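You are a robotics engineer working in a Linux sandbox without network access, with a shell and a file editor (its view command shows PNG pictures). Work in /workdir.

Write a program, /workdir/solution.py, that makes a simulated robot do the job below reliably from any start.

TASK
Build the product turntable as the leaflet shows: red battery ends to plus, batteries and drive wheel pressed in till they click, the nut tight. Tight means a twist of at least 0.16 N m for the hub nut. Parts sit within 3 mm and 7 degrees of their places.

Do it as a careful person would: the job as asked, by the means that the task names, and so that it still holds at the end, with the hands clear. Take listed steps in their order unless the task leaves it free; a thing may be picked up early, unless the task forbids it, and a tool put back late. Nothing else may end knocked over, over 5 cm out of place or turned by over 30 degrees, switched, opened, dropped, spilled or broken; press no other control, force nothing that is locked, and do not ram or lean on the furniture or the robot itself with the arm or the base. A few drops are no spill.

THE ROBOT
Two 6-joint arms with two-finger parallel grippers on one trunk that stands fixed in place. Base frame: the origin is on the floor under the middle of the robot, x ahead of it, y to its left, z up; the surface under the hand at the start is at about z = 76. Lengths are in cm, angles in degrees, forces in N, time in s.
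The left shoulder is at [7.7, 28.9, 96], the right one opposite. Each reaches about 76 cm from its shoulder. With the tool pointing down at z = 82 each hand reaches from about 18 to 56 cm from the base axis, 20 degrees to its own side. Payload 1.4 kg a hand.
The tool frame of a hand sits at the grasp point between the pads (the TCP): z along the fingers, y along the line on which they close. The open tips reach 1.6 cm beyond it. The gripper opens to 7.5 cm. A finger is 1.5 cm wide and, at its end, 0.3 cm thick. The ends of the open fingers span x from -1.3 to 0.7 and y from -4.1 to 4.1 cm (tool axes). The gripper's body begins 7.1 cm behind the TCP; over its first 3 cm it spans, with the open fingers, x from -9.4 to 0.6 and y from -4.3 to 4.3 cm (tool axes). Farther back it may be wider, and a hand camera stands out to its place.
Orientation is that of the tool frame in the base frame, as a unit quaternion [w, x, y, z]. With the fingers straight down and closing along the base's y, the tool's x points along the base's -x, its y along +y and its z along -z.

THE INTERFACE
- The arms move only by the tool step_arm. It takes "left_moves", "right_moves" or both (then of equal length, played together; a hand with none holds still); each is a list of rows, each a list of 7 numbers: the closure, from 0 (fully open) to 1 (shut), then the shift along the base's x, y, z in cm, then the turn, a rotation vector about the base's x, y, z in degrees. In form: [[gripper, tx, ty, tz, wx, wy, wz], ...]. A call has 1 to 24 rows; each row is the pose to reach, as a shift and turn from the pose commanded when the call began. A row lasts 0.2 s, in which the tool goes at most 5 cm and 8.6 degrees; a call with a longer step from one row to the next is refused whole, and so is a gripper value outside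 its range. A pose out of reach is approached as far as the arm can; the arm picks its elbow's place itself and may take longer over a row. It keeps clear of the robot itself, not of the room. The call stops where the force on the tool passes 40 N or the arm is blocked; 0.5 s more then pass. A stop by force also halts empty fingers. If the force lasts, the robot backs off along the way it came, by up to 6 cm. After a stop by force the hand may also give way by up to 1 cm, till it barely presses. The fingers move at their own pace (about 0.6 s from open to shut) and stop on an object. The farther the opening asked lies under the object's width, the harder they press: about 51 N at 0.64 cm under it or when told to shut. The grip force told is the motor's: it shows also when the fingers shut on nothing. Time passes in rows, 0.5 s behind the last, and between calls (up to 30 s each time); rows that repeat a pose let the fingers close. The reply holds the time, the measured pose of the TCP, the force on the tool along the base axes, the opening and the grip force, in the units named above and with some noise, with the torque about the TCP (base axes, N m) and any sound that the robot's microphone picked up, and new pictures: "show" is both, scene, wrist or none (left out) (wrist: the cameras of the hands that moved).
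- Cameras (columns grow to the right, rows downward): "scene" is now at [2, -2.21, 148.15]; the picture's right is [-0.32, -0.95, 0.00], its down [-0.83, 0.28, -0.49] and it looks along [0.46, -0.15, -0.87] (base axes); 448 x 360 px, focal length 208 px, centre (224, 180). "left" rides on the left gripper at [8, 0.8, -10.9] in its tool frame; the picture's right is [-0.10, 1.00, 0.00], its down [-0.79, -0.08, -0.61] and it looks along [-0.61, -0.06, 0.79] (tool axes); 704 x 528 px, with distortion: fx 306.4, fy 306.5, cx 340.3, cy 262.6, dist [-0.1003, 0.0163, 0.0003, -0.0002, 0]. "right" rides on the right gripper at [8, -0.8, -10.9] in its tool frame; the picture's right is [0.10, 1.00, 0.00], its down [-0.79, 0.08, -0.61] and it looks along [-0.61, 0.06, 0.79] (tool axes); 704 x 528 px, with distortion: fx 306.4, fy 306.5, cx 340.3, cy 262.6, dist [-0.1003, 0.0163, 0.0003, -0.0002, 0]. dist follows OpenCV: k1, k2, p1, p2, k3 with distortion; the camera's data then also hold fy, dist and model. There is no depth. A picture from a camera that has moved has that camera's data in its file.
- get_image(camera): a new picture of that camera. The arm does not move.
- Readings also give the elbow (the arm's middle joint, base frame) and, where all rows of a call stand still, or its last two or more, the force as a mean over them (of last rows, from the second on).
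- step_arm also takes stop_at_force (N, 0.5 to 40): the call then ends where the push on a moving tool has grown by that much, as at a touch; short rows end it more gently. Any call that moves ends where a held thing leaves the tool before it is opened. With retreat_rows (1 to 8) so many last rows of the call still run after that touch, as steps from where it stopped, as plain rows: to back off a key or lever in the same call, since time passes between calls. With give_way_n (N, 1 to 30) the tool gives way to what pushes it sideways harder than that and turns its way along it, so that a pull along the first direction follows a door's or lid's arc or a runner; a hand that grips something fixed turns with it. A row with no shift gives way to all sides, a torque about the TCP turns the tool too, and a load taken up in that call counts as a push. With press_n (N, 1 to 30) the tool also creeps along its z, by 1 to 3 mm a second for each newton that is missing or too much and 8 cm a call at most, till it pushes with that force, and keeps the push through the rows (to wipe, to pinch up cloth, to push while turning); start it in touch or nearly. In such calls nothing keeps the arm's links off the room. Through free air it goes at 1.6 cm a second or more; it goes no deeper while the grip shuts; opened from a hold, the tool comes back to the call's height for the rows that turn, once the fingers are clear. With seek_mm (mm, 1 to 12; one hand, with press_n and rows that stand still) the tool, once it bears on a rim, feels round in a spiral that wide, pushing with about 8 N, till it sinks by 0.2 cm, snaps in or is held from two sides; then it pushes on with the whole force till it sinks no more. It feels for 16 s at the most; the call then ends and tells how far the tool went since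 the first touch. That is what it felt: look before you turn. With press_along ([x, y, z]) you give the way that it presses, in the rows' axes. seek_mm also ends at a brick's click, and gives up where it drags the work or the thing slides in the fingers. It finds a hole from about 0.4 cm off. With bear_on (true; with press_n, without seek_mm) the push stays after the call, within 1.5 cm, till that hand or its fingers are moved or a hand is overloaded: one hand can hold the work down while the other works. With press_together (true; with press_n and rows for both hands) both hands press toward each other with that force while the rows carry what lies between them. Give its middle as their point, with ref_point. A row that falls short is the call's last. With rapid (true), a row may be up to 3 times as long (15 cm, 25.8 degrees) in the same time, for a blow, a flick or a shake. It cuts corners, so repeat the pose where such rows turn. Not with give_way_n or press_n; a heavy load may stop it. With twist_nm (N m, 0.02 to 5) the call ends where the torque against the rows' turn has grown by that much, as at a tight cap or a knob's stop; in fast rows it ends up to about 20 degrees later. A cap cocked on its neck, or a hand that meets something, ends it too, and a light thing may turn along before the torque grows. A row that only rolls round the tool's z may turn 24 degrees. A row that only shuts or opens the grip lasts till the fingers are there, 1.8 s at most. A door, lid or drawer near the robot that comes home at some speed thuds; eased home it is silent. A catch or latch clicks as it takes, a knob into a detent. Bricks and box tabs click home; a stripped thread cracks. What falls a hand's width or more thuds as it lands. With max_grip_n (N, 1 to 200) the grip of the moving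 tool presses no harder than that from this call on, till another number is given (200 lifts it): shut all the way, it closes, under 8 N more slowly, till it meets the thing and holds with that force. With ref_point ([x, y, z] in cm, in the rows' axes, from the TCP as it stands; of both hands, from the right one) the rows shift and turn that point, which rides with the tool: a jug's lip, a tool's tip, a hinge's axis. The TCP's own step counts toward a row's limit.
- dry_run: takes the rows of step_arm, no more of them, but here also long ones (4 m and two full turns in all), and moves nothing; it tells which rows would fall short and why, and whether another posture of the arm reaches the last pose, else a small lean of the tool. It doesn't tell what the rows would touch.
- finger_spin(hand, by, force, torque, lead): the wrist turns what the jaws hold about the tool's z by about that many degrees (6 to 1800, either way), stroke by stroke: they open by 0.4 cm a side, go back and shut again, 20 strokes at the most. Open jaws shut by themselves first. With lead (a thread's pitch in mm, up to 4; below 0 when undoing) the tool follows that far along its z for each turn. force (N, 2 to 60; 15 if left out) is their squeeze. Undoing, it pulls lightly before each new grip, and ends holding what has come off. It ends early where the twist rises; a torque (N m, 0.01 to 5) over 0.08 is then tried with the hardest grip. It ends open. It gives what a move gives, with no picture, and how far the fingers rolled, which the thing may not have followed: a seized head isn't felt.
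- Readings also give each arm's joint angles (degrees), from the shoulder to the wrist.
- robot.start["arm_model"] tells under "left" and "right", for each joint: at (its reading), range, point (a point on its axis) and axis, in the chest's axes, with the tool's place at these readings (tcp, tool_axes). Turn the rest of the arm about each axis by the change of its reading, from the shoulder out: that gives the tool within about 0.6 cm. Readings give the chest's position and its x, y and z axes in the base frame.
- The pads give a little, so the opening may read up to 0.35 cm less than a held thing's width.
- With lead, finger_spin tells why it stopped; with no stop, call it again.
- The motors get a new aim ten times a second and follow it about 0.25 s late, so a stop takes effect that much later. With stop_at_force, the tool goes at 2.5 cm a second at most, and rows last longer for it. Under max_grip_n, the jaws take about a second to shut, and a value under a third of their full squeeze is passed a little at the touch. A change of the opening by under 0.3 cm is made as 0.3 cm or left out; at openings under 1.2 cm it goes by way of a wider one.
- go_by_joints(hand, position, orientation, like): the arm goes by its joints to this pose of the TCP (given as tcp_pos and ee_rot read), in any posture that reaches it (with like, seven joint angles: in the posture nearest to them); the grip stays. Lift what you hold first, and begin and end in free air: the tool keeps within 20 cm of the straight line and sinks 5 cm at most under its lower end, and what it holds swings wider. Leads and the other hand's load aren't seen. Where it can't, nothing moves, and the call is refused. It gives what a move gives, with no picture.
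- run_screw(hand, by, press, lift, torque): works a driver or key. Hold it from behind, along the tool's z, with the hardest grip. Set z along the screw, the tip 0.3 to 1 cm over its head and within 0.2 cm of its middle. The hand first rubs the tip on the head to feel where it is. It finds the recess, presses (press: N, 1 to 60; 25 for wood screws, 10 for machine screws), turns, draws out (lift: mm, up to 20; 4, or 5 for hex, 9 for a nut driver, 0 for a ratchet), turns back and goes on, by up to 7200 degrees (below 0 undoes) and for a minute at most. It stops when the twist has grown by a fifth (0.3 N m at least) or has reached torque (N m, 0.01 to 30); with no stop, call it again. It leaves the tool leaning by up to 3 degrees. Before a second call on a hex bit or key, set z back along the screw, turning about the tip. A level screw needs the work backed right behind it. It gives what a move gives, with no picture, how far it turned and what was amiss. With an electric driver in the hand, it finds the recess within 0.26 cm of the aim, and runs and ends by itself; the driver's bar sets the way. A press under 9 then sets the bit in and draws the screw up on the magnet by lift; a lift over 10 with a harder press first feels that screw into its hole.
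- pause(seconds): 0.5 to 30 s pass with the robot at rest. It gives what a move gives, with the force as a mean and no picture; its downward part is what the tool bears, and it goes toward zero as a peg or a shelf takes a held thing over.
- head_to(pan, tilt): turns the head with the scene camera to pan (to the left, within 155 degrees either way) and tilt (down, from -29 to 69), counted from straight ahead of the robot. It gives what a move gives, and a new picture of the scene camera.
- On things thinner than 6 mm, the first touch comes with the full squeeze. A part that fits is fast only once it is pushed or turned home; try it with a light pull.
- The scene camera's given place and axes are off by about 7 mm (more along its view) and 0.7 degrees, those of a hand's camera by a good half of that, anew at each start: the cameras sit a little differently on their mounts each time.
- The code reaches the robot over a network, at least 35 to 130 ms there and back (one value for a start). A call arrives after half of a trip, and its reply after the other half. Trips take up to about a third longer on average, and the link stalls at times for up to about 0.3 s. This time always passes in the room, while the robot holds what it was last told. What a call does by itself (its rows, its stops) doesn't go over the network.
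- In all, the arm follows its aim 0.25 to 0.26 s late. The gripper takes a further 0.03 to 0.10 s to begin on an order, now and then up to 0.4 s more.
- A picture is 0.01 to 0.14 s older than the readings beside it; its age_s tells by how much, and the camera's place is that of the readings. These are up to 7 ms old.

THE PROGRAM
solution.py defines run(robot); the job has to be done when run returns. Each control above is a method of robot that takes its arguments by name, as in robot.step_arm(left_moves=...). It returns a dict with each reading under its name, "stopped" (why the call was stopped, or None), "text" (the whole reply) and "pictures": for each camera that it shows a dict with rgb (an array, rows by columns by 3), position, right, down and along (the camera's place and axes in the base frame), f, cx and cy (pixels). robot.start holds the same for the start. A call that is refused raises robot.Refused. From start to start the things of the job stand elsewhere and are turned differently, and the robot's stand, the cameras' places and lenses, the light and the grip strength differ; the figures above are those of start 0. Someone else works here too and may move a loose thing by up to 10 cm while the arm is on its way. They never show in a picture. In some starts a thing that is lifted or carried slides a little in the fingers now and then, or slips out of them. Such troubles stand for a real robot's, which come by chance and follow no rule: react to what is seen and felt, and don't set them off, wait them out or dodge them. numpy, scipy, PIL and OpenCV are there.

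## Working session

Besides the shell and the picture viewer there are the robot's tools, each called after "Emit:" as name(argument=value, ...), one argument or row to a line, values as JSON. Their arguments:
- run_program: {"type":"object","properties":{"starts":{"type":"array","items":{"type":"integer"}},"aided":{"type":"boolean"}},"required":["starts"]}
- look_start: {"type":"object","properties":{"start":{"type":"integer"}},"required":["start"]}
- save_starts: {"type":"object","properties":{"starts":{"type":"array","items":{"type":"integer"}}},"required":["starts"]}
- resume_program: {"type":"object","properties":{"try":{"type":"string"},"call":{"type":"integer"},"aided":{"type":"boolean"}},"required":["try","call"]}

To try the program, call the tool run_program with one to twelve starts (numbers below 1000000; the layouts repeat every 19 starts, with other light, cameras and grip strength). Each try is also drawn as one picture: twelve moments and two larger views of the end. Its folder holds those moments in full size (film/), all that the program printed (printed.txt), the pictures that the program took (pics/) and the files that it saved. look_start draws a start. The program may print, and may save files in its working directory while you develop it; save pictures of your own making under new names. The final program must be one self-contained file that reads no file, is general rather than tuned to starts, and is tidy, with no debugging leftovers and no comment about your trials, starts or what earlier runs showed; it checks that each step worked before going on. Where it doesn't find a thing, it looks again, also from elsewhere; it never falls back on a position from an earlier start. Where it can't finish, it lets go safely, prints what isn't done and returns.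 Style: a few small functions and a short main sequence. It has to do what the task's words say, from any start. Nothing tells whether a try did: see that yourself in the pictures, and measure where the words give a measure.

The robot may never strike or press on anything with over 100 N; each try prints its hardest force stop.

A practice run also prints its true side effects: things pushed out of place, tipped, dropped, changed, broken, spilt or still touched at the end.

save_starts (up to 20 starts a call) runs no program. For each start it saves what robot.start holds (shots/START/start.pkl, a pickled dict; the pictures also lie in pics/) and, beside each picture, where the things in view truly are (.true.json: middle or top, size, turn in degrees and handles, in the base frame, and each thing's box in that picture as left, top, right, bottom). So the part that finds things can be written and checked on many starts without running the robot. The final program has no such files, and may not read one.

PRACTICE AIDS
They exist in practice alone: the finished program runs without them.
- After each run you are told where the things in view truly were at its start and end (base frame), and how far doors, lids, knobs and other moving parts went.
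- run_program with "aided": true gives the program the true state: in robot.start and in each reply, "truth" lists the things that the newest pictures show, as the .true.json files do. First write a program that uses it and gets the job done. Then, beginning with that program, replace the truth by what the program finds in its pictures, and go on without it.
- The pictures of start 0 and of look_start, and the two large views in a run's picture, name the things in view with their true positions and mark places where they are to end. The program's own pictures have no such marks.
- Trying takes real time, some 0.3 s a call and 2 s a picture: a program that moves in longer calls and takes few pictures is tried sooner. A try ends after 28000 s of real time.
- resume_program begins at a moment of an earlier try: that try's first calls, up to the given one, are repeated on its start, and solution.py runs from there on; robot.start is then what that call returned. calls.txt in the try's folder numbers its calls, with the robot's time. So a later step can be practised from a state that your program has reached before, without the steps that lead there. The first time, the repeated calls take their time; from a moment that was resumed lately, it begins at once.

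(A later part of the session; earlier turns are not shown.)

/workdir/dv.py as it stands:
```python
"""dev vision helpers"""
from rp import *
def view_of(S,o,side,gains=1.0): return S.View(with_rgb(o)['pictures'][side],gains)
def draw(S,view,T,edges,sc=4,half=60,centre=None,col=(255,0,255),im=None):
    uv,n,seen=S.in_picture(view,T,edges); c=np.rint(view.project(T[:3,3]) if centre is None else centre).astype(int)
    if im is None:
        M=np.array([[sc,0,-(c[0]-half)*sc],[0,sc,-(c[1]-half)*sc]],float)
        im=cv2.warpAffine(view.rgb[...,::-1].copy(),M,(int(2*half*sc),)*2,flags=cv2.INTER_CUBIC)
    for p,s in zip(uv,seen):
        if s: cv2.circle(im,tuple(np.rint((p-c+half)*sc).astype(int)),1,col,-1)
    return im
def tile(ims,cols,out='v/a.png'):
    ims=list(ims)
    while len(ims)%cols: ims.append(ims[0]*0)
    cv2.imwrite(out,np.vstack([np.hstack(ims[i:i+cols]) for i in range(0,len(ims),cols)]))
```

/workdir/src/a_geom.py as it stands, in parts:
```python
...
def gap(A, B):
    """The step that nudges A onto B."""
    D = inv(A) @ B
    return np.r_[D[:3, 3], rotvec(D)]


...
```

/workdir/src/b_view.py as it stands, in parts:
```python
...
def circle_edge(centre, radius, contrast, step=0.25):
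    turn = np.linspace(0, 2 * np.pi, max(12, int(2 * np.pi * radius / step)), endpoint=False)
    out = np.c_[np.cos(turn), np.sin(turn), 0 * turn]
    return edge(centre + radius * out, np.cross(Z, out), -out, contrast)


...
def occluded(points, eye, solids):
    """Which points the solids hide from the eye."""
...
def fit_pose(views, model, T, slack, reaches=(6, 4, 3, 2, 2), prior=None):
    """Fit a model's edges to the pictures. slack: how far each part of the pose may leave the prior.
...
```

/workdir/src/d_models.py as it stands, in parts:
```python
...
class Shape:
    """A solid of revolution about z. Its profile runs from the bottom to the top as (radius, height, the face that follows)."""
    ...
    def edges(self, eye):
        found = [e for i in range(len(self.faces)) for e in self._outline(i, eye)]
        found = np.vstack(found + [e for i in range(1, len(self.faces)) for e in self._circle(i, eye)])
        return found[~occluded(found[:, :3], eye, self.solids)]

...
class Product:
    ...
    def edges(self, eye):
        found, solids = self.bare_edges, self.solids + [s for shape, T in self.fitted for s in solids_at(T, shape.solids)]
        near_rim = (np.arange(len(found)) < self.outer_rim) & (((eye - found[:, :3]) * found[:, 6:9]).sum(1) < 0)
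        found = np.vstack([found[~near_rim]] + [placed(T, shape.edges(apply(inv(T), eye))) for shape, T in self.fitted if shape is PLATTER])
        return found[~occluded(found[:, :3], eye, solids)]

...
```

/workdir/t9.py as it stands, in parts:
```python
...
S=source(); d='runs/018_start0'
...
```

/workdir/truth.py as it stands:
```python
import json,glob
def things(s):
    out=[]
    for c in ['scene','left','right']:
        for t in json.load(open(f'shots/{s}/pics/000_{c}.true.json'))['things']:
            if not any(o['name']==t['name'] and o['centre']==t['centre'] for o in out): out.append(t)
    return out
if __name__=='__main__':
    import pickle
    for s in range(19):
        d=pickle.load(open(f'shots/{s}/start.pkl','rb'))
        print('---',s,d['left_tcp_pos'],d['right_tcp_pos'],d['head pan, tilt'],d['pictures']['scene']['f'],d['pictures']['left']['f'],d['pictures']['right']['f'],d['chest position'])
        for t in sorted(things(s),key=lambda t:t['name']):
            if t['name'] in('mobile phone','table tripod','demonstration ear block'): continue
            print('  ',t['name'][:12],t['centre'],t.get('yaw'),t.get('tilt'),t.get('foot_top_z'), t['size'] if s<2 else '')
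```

View /workdir/v/a.png

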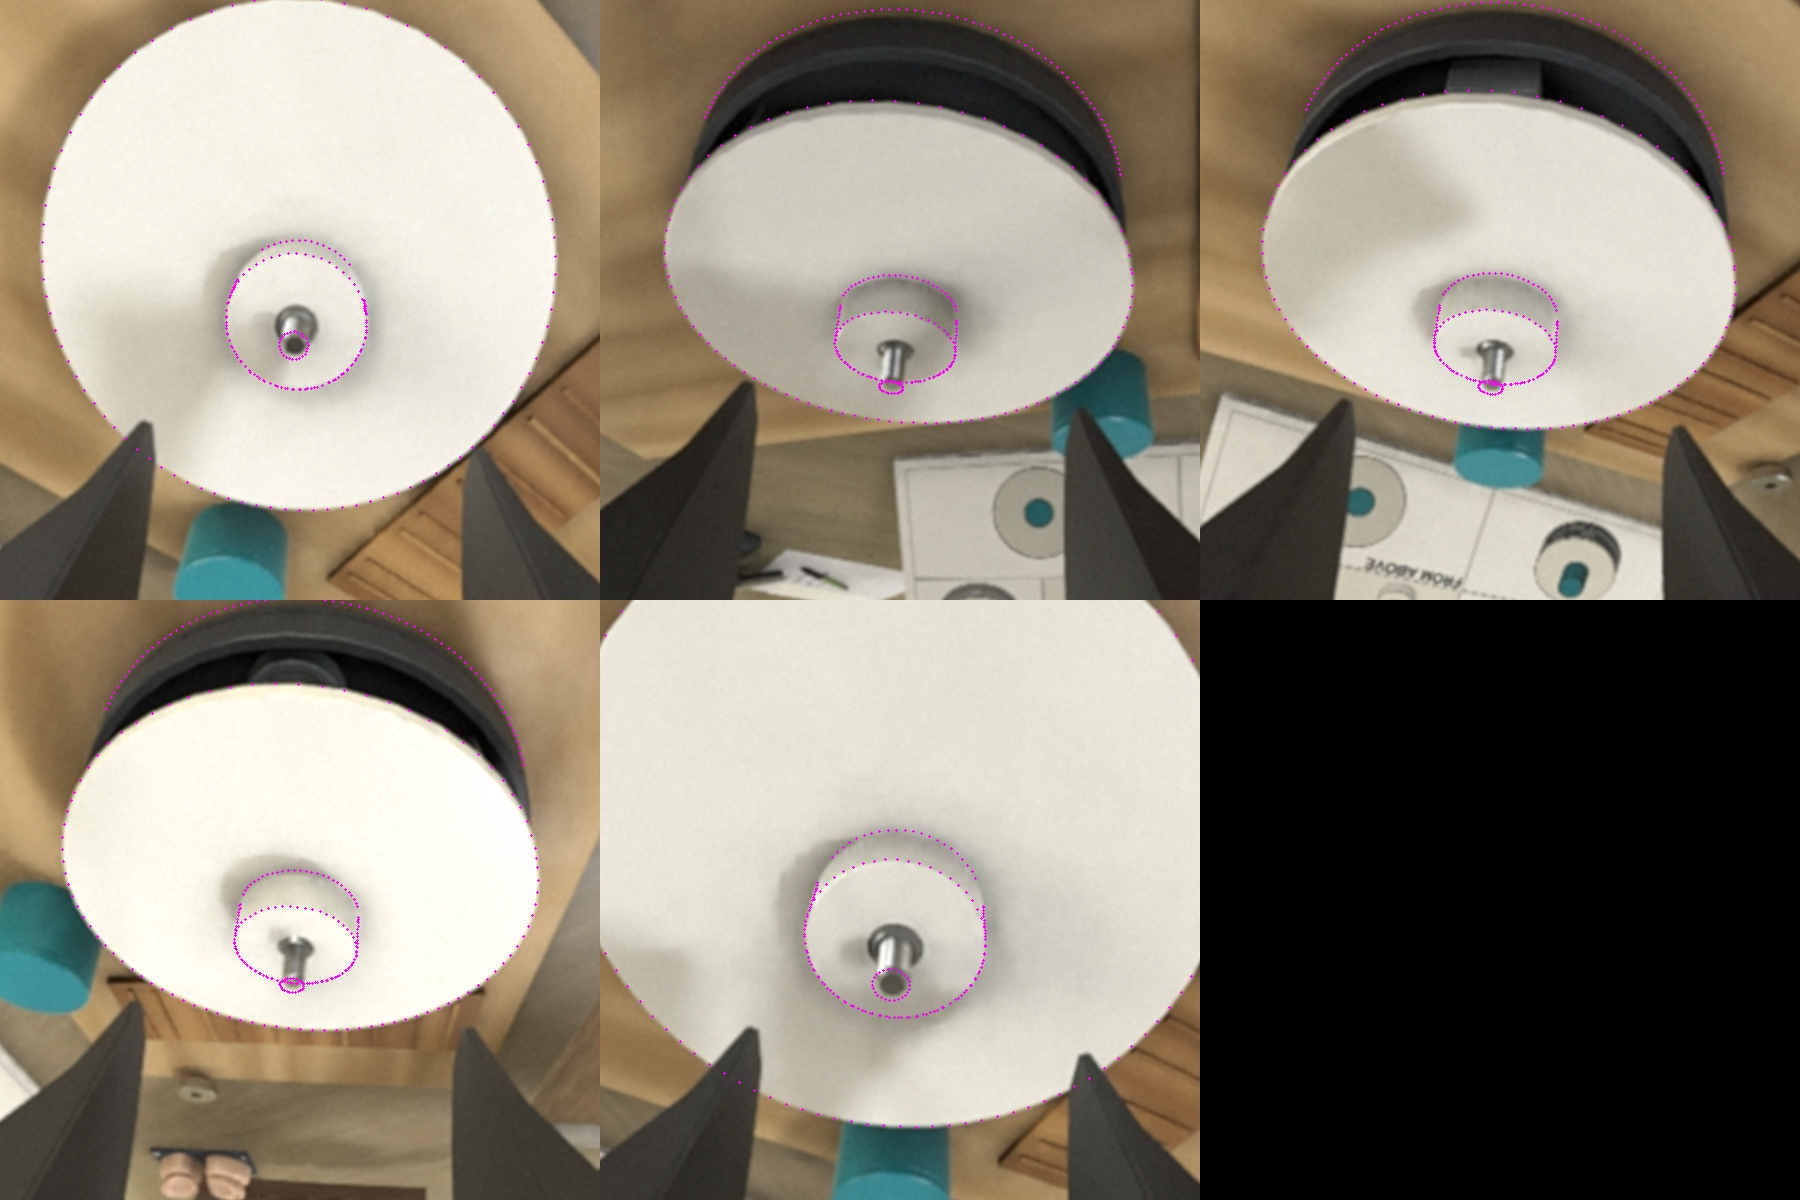

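```bash
cd /workdir && python - <<'EOF'
import truth
seen=set()
for s in range(19):
  for t in truth.things(s):
    k=(t['name'],tuple(t['size']))
    if k not in seen and t['name'] in('roller','motor','platter','plinth','battery','drive wheel','hub nut','turntable base'): seen.add(k); print(s,t)
EOF
cat >> t9.py <<'EOF'
# shared shape parameters, free pose per view
def model_of(p):
    R,top,hr,ht,th=p
    sh=S.Shape("white",(0,top-th,"white"),(R,top-th,"white"),(R,top,"white"),(hr,top,"plain"),(hr,ht,"plain"),(0.8,ht,"white"),(0.63,ht,"hole"),(0,ht))
    def model(eye):
        b=S.circle_edge(S.Z*0,8.5,S.DARK); b=b[((eye-b[:,:3])*b[:,6:9]).sum(1)<0]; b[:,6:9]=S.Z
        b=b[~S.occluded(b[:,:3],eye,sh.solids)]
        return np.vstack([sh.edges(eye),b])
    return model
for R in (8.5,8.6,8.7):
  for top in (4.6,4.7,4.8):
    res=[S.fit_pose([v],model_of([R,top,2.2,6.3,.3]),B,[.3,.3,.3,1,1,1]) for v in views]
    print(R,top,np.array([q for T,q in res]),np.mean([q for T,q in res]).round(3),np.mean([S.gap(B,T) for T,q in res],0))
EOF
python t9.py | tail -9
```

```text
0 {'name': 'turntable base', 'centre': [41.5, -11.7, 80.7], 'size': [17.0, 17.0, 7.9], 'yaw': -91.0, 'tilt': 0, 'foot_top_z': [76.8, 84.7], 'box': [191, 157, 235, 197]}
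0 {'name': 'roller', 'centre': [29.9, 8.8, 77.8], 'size': [1.8, 2.0, 2.0], 'yaw': -118.0, 'tilt': 0, 'foot_top_z': [76.8, 78.8], 'box': [163, 216, 170, 222]}
0 {'name': 'motor', 'centre': [44.8, 13.9, 78.4], 'size': [2.5, 2.5, 3.3], 'yaw': -25.0, 'tilt': 0, 'foot_top_z': [76.8, 80.1], 'box': [142, 183, 150, 191]}
0 {'name': 'platter', 'centre': [37.9, -41.4, 78.2], 'size': [17.0, 17.0, 2.9], 'yaw': 21.0, 'tilt': 0, 'foot_top_z': [76.8, 79.7], 'box': [265, 147, 308, 182]}
0 {'name': 'plinth', 'centre': [54.5, -5.6, 78.9], 'size': [5.4, 5.4, 4.3], 'yaw': 80.0, 'tilt': 0, 'foot_top_z': [76.8, 81.1], 'box': [182, 144, 197, 161]}
0 {'name': 'battery', 'centre': [55.4, -23.7, 77.5], 'size': [5.0, 1.4, 1.4], 'yaw': 148.0, 'tilt': 0, 'foot_top_z': [76.8, 78.2], 'box': [228, 137, 233, 148]}
0 {'name': 'drive wheel', 'centre': [40.2, 10.5, 77.3], 'size': [2.7, 2.7, 1.1], 'yaw': 69.0, 'tilt': 0, 'foot_top_z': [76.8, 77.9], 'box': [154, 192, 162, 199]}
0 {'name': 'hub nut', 'centre': [51.3, 13.8, 77.5], 'size': [3.0, 2.9, 1.5], 'yaw': -80.0, 'tilt': 0, 'foot_top_z': [76.8, 78.3]}
8.5 4.6 [0.71 0.41 0.42 0.46 0.61] 0.522 [0.12 0.28 0.27 0.79 0.27 0.  ]
8.5 4.7 [0.72 0.42 0.45 0.55 0.64] 0.554 [0.12 0.28 0.21 0.37 0.07 0.  ]
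8.5 4.8 [0.72 0.55 0.41 0.54 0.65] 0.574 [ 0.14  0.27  0.13  0.18 -0.02  0.  ]
8.6 4.6 [0.71 0.35 0.28 0.44 0.62] 0.48 [ 0.08  0.28  0.18  0.64 -0.13 -0.  ]
8.6 4.7 [0.71 0.38 0.31 0.43 0.64] 0.494 [ 0.07  0.28  0.1   0.29 -0.33 -0.  ]
8.6 4.8 [0.7  0.4  0.3  0.58 0.61] 0.519 [ 0.05  0.26  0.03  0.02 -0.36 -0.  ]
8.7 4.6 [0.66 0.35 0.25 0.41 0.56] 0.445 [ 0.06  0.31  0.06  0.58 -0.24 -0.  ]
8.7 4.7 [0.65 0.36 0.31 0.38 0.56] 0.451 [ 0.04  0.32 -0.02  0.2  -0.33 -0.  ]
8.7 4.8 [0.62 0.38 0.33 0.34 0.48] 0.429 [ 0.03  0.31 -0.1   0.09 -0.41 -0.  ]Traceback (most recent call last):
  File "<stdin>", line 5, in <module>
KeyError: 'size'
```

```bash
cd /workdir && ls && wc -l src/*.py
```

```text
an1.py
an2.py
an3.py
an4.py
ba0.py
dev.py
ds.py
dv.py
ev.py
ex.py
fitbase.py
fitfinger.py
lib0.py
lib1.py
mk.sh
mont.py
pics
rect.py
rp.py
runs
shots
solution.py
src
start0
t1.py
t2.py
t3.py
t4.py
t5.py
t6.py
t7.py
t8.py
t9.py
truth.py
v
   87 src/a_geom.py
  194 src/b_view.py
   54 src/c_chain.py
   50 src/c_gripper.py
  116 src/d_models.py
   50 src/d_sorts.py
  116 src/e_find.py
  174 src/f_arm.py
   63 src/g_calibrate.py
   87 src/h_bench.py
   41 src/i_plan.py
   83 src/j_handle.py
 1115 total
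```

```bash
cd /workdir && cat src/a_geom.py src/b_view.py
```

```text
from collections import namedtuple

import cv2
import numpy as np
from numpy.linalg import inv, norm
from scipy.optimize import least_squares
from scipy.spatial.transform import Rotation

X, Y, Z = np.eye(3)
TABLE = 76.0  # the height of the table
LEVEL = 76.8  # about the height on which the parts lie


# ---------------------------------------------------------------- geometry

def unit(v):
    v = np.asarray(v, float)
    return v / (norm(v, axis=-1, keepdims=True) + 1e-12)


def dot(a, b):
    return (a * b).sum(-1)


def rot(degrees):
    return cv2.Rodrigues(np.radians(np.asarray(degrees, float)))[0]


def rotvec(R):
    return np.degrees(Rotation.from_matrix(R[:3, :3]).as_rotvec())


def pose(p=(0, 0, 0), R=np.eye(3)):
    T = np.eye(4)
    T[:3, :3], T[:3, 3] = R, p
    return T


def apply(T, points):
    return np.asarray(points, float) @ T[:3, :3].T + T[:3, 3]


def moved(T, shift):
    T = T.copy()
    T[..., :3, 3] += shift
    return T


def turned(degrees):
    return pose(R=rot(degrees))


def nudged(T, step):
    """T shifted by step[:3] and turned by step[3:] in its own axes."""
    return T @ pose(step[:3], rot(step[3:]))


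def gap(A, B):
    """The step that nudges A onto B."""
    D = inv(A) @ B
    return np.r_[D[:3, 3], rotvec(D)]


def angle(a, b):
    return np.degrees(np.arccos(np.clip(dot(unit(a), unit(b)), -1, 1)))


def swing(a, b):
    """The smallest rotation that takes direction a to direction b."""
    axis = np.cross(a, b)
    if norm(axis) < 1e-9:
        axis = np.cross(a, [0.6, 0.64, 0.48])
    return rot(unit(axis) * angle(a, b))


def along(p, axis):
    """A pose at p whose z is the given axis."""
    return pose(p, swing(Z, unit(axis)))


def heading(degrees):
    return rot(Z * degrees)[:, 0]


def ring(radius, z, step):
    turn = np.linspace(0, 2 * np.pi, max(10, min(90, int(2 * np.pi * radius / step))), endpoint=False)
    return np.c_[radius * np.cos(turn), radius * np.sin(turn), z + 0 * turn]


# ---------------------------------------------------------------- pictures and edge fitting

# A colour is the RGB direction in which a face stands out from what lies around it.
LIGHT, DARK, ANY = np.full(3, 0.33), np.full(3, -0.33), np.zeros(3)
WHITE, RED, YELLOW, GOLD, TEAL = np.array([[-0.1, 0.3, 0.6], [0.7, -0.6, -0.1], [0.3, 0.4, -0.7], [0.5, 0.15, -0.7], [-0.7, 0.2, 0.5]])
REDDER = RED


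class View:
    """One picture with its lens and the camera's pose T."""

    def __init__(self, picture, gains=1.0):
        self.rgb = picture["rgb"]
        self.smooth = cv2.GaussianBlur((self.rgb * gains).astype(np.float32), (0, 0), 0.6)
        axes = np.array([picture["right"], picture["down"], picture["along"]]).T
        self.T = pose(picture["position"], Rotation.from_matrix(axes).as_matrix())
        self.f = np.array([picture["f"], picture.get("fy", picture["f"])])
        self.centre = np.array([picture["cx"], picture["cy"]])
        self.k = picture.get("dist", (0.0, 0.0))
        self.hidden = np.zeros(self.rgb.shape[:2], np.uint8)

    def _bulge(self, xy):
        r2 = np.minimum((xy ** 2).sum(-1, keepdims=True), 4.0)
        return 1 + self.k[0] * r2 + self.k[1] * r2 ** 2

    def pixels(self, in_camera):
        xy = in_camera[..., :2] / np.maximum(in_camera[..., 2:], 0.2)
        return xy * self._bulge(xy) * self.f + self.centre

    def project(self, points):
        return self.pixels(apply(inv(self.T), points))

    def rays(self, uv):
        xy = bent = (np.asarray(uv, float) - self.centre) / self.f
        for _ in range(8):
            xy = bent / self._bulge(xy)
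        return unit(np.concatenate([xy, np.ones_like(xy[..., :1])], -1)) @ self.T[:3, :3].T

    def at_height(self, uv, z):
        ray, eye = self.rays(uv), self.T[:3, 3]
        return eye + ray * (z - eye[2]) / np.minimum(ray[..., 2:], -1e-3)

    def shows(self, uv, border=4):
        height, width = self.hidden.shape
        u, v = np.clip(np.rint(np.moveaxis(uv, -1, 0)), -1, 9999).astype(int)
        inside = (u >= border) & (u < width - border) & (v >= border) & (v < height - border)
        return inside & (self.hidden[v.clip(0, height - 1), u.clip(0, width - 1)] == 0)

    def sample(self, uv, image=None):
        image = self.smooth if image is None else image
        flat = np.asarray(uv, np.float32).reshape(-1, 2)
        grid = np.resize(flat, (len(flat) // 512 + 1, 512, 2))
        values = cv2.remap(image, grid, None, cv2.INTER_LINEAR, borderMode=cv2.BORDER_REPLICATE)
        return values.reshape(-1, *image.shape[2:])[:len(flat)].reshape(*np.shape(uv)[:-1], *image.shape[2:])

    def hide(self, points, margin=3):
        hull = cv2.convexHull(np.rint(self.project(points).clip(-3000, 3000)).astype(np.int32))
        cv2.fillConvexPoly(self.hidden, hull, 1)
        cv2.polylines(self.hidden, [hull], True, 1, 2 * margin + 1)


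def edge(points, tangent, inward, contrast):
    """Edge samples as rows of: point, tangent, way into the face, the face's colour against its outside."""
    return np.hstack(np.broadcast_arrays(np.atleast_2d(points), tangent, inward, contrast)).astype(float)


def line_edge(a, b, inward, contrast, step=0.2):
    a, b = np.asarray(a, float), np.asarray(b, float)
    count = max(1, round(norm(b - a) / step) - 1)
    return edge(np.linspace(a, b, count + 2)[1:-1], unit(b - a), inward, contrast)


def circle_edge(centre, radius, contrast, step=0.25):
    turn = np.linspace(0, 2 * np.pi, max(12, int(2 * np.pi * radius / step)), endpoint=False)
    out = np.c_[np.cos(turn), np.sin(turn), 0 * turn]
    return edge(centre + radius * out, np.cross(Z, out), -out, contrast)


def rectangle_edge(x0, x1, y0, y1, z, contrast):
    return np.vstack([line_edge([x0, y0, z], [x1, y0, z], Y, contrast), line_edge([x0, y1, z], [x1, y1, z], -Y, contrast),
                      line_edge([x0, y0, z], [x0, y1, z], X, contrast), line_edge([x1, y0, z], [x1, y1, z], -X, contrast)])


def placed(T, edges):
    R = T[:3, :3].T
    return np.hstack([apply(T, edges[:, :3]), edges[:, 3:6] @ R, edges[:, 6:9] @ R, edges[:, 9:]])


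def box(x0, x1, y0, y1, z0, z1, T=np.eye(4)):
    """A solid as (pose of its middle, half sizes, whether it is round about its z)."""
    low, high = np.array([x0, y0, z0]), np.array([x1, y1, z1])
    return T @ pose((low + high) / 2), abs(high - low) / 2, False


def drum(radius, z0, z1, T=np.eye(4)):
    return T @ pose(Z * (z0 + z1) / 2), np.array([radius, radius, (z1 - z0) / 2]), True


def solids_at(T, solids):
    return [(T @ S, half, is_round) for S, half, is_round in solids]


def occluded(points, eye, solids):
    """Which points the solids hide from the eye."""
    result = np.zeros(len(points), bool)
    for T, half, is_round in solids:
        start = (points - T[:3, 3]) @ T[:3, :3]
        way = unit((eye - points) @ T[:3, :3]) + 1e-9
        ends = np.sort([(-half - start) / way, (half - start) / way], axis=0)
        near, far = ends[0].max(1), ends[1].min(1)
        if is_round:
            a, b = (way[:, :2] ** 2).sum(1), (way * start)[:, :2].sum(1)
            root = np.sqrt(np.maximum(b * b - a * ((start[:, :2] ** 2).sum(1) - half[0] ** 2), 0))
            near, far = np.maximum(near, (-b - root) / a), np.minimum(far, (-b + root) / a)
        result |= far > np.maximum(near, 0) + 0.1
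    return result


def in_picture(view, T, edges):
    """Pixels of the edge samples, their inward normals, and which of them can be seen."""
    edges = placed(inv(view.T) @ T, edges)
    uv = view.pixels(edges[:, :3])
    tangent = unit(view.pixels(edges[:, :3] + 0.01 * edges[:, 3:6]) - uv)
    normal = tangent[:, ::-1] * [1, -1]
    normal *= np.sign(((view.pixels(edges[:, :3] + 0.01 * edges[:, 6:9]) - uv) * normal).sum(1))[:, None]
    return uv, normal, view.shows(uv) & (edges[:, 2] > 2)


def edge_response(view, uv, normal, contrast, offsets):
    """How strongly each sample's edge shows at each offset along its normal."""
    spots = uv[:, None] + np.r_[offsets[0] - 1, offsets[0] - 0.5, offsets, offsets[-1] + 0.5, offsets[-1] + 1][:, None] * normal[:, None]
    side = (normal[:, ::-1] * [1, -1])[:, None]
    profile = sum(view.sample(spots + k * side) for k in (-1.2, 0, 1.2)) / 3
    rise = profile[:, 4:] - profile[:, :-4]
    return np.where(contrast.any(1)[:, None], (rise * contrast[:, None]).sum(2), norm(rise, axis=2) / 1.73)


def match_edges(view, T, edges, reach):
    """For the samples that show: their points, the pixels found, the normals and a weight."""
    uv, normal, seen = in_picture(view, T, edges)
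    uv, normal, edges = uv[seen], normal[seen], edges[seen]
    offsets = np.arange(-reach, reach + 0.25, 0.5)
    response = edge_response(view, uv, normal, edges[:, 9:], offsets)
    before, here, after = response[:, :-2], response[:, 1:-1], response[:, 2:]
    peaks = np.where((here >= before) & (here > after) & (here > 3), here, 0)
    pick = np.arange(len(uv)), (np.sqrt(peaks) * np.exp(-0.5 * (offsets[1:-1] / reach) ** 2)).argmax(1)
    curve = np.minimum(before[pick] - 2 * here[pick] + after[pick], -1e-6)
    shift = offsets[1:-1][pick[1]] + np.clip(0.25 * (before[pick] - after[pick]) / curve, -0.5, 0.5)
    return edges[:, :3], uv + shift[:, None] * normal, normal, peaks[pick] / (peaks[pick] + 10)


def fit_pose(views, model, T, slack, reaches=(6, 4, 3, 2, 2), prior=None):
    """Fit a model's edges to the pictures. slack: how far each part of the pose may leave the prior.
    Returns the pose and the share of the visible edge samples that lie on a clear edge of the picture."""
    prior, slack = T if prior is None else prior, np.asarray(slack, float)
    for reach in reaches:
        found = [(v, *match_edges(v, T, model(apply(inv(T), v.T[:3, 3])), reach)) for v in views]
        weight = np.concatenate([f[4] for f in found])
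        if len(weight) < 8:
            return T, 0.0

        def misfit(T):
            return np.concatenate([((v.project(apply(T, p)) - uv) * n).sum(1) for v, p, uv, n, _ in found])

        for _ in range(3):
            error = misfit(T)
            J = np.array([misfit(nudged(T, s)) - error for s in np.eye(6) * 0.01]).T / 0.01
            w = weight / (1 + (error / (0.25 * reach)) ** 2)
            step = np.linalg.solve(J.T * w @ J + np.diag(slack ** -2), gap(T, prior) / slack ** 2 - J.T @ (w * error))
            T = nudged(T, step)
    return T, float(np.mean(np.exp(-(misfit(T) / 1.1) ** 4) * np.minimum(weight / 0.55, 1) ** 2))


def best_shift(view, T, edges, reach):
    """The shift of the whole outline in the picture that lays it best on the picture's edges, and its score."""
    uv, normal, seen = in_picture(view, T, edges)
    keep = np.flatnonzero(seen)[::max(1, seen.sum() // 250)]
    if len(keep) < 8:
        return np.zeros(2), 0.0
    steps = np.arange(-reach, reach + 1, 2.0)
    shifts = np.stack(np.meshgrid(steps, steps), -1).reshape(-1, 1, 2)
    rise = view.sample(uv[keep] + shifts + 1.5 * normal[keep]) - view.sample(uv[keep] + shifts - 1.5 * normal[keep])
    contrast = edges[keep, 9:]
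    response = np.where(contrast.any(1), (rise * contrast).sum(2), norm(rise, axis=2) / 1.73)
    score = (np.tanh(response / 25) * view.shows(uv[keep] + shifts)).mean(1)
    return shifts[score.argmax(), 0], score.max()


def slid(view, T, shift):
    """T turned about the camera so that it appears shifted by so many pixels."""
    eye, uv = view.T[:3, 3], view.project(T[:3, 3])
    return pose(eye, swing(view.rays(uv), view.rays(uv + shift))) @ pose(-eye) @ T
```

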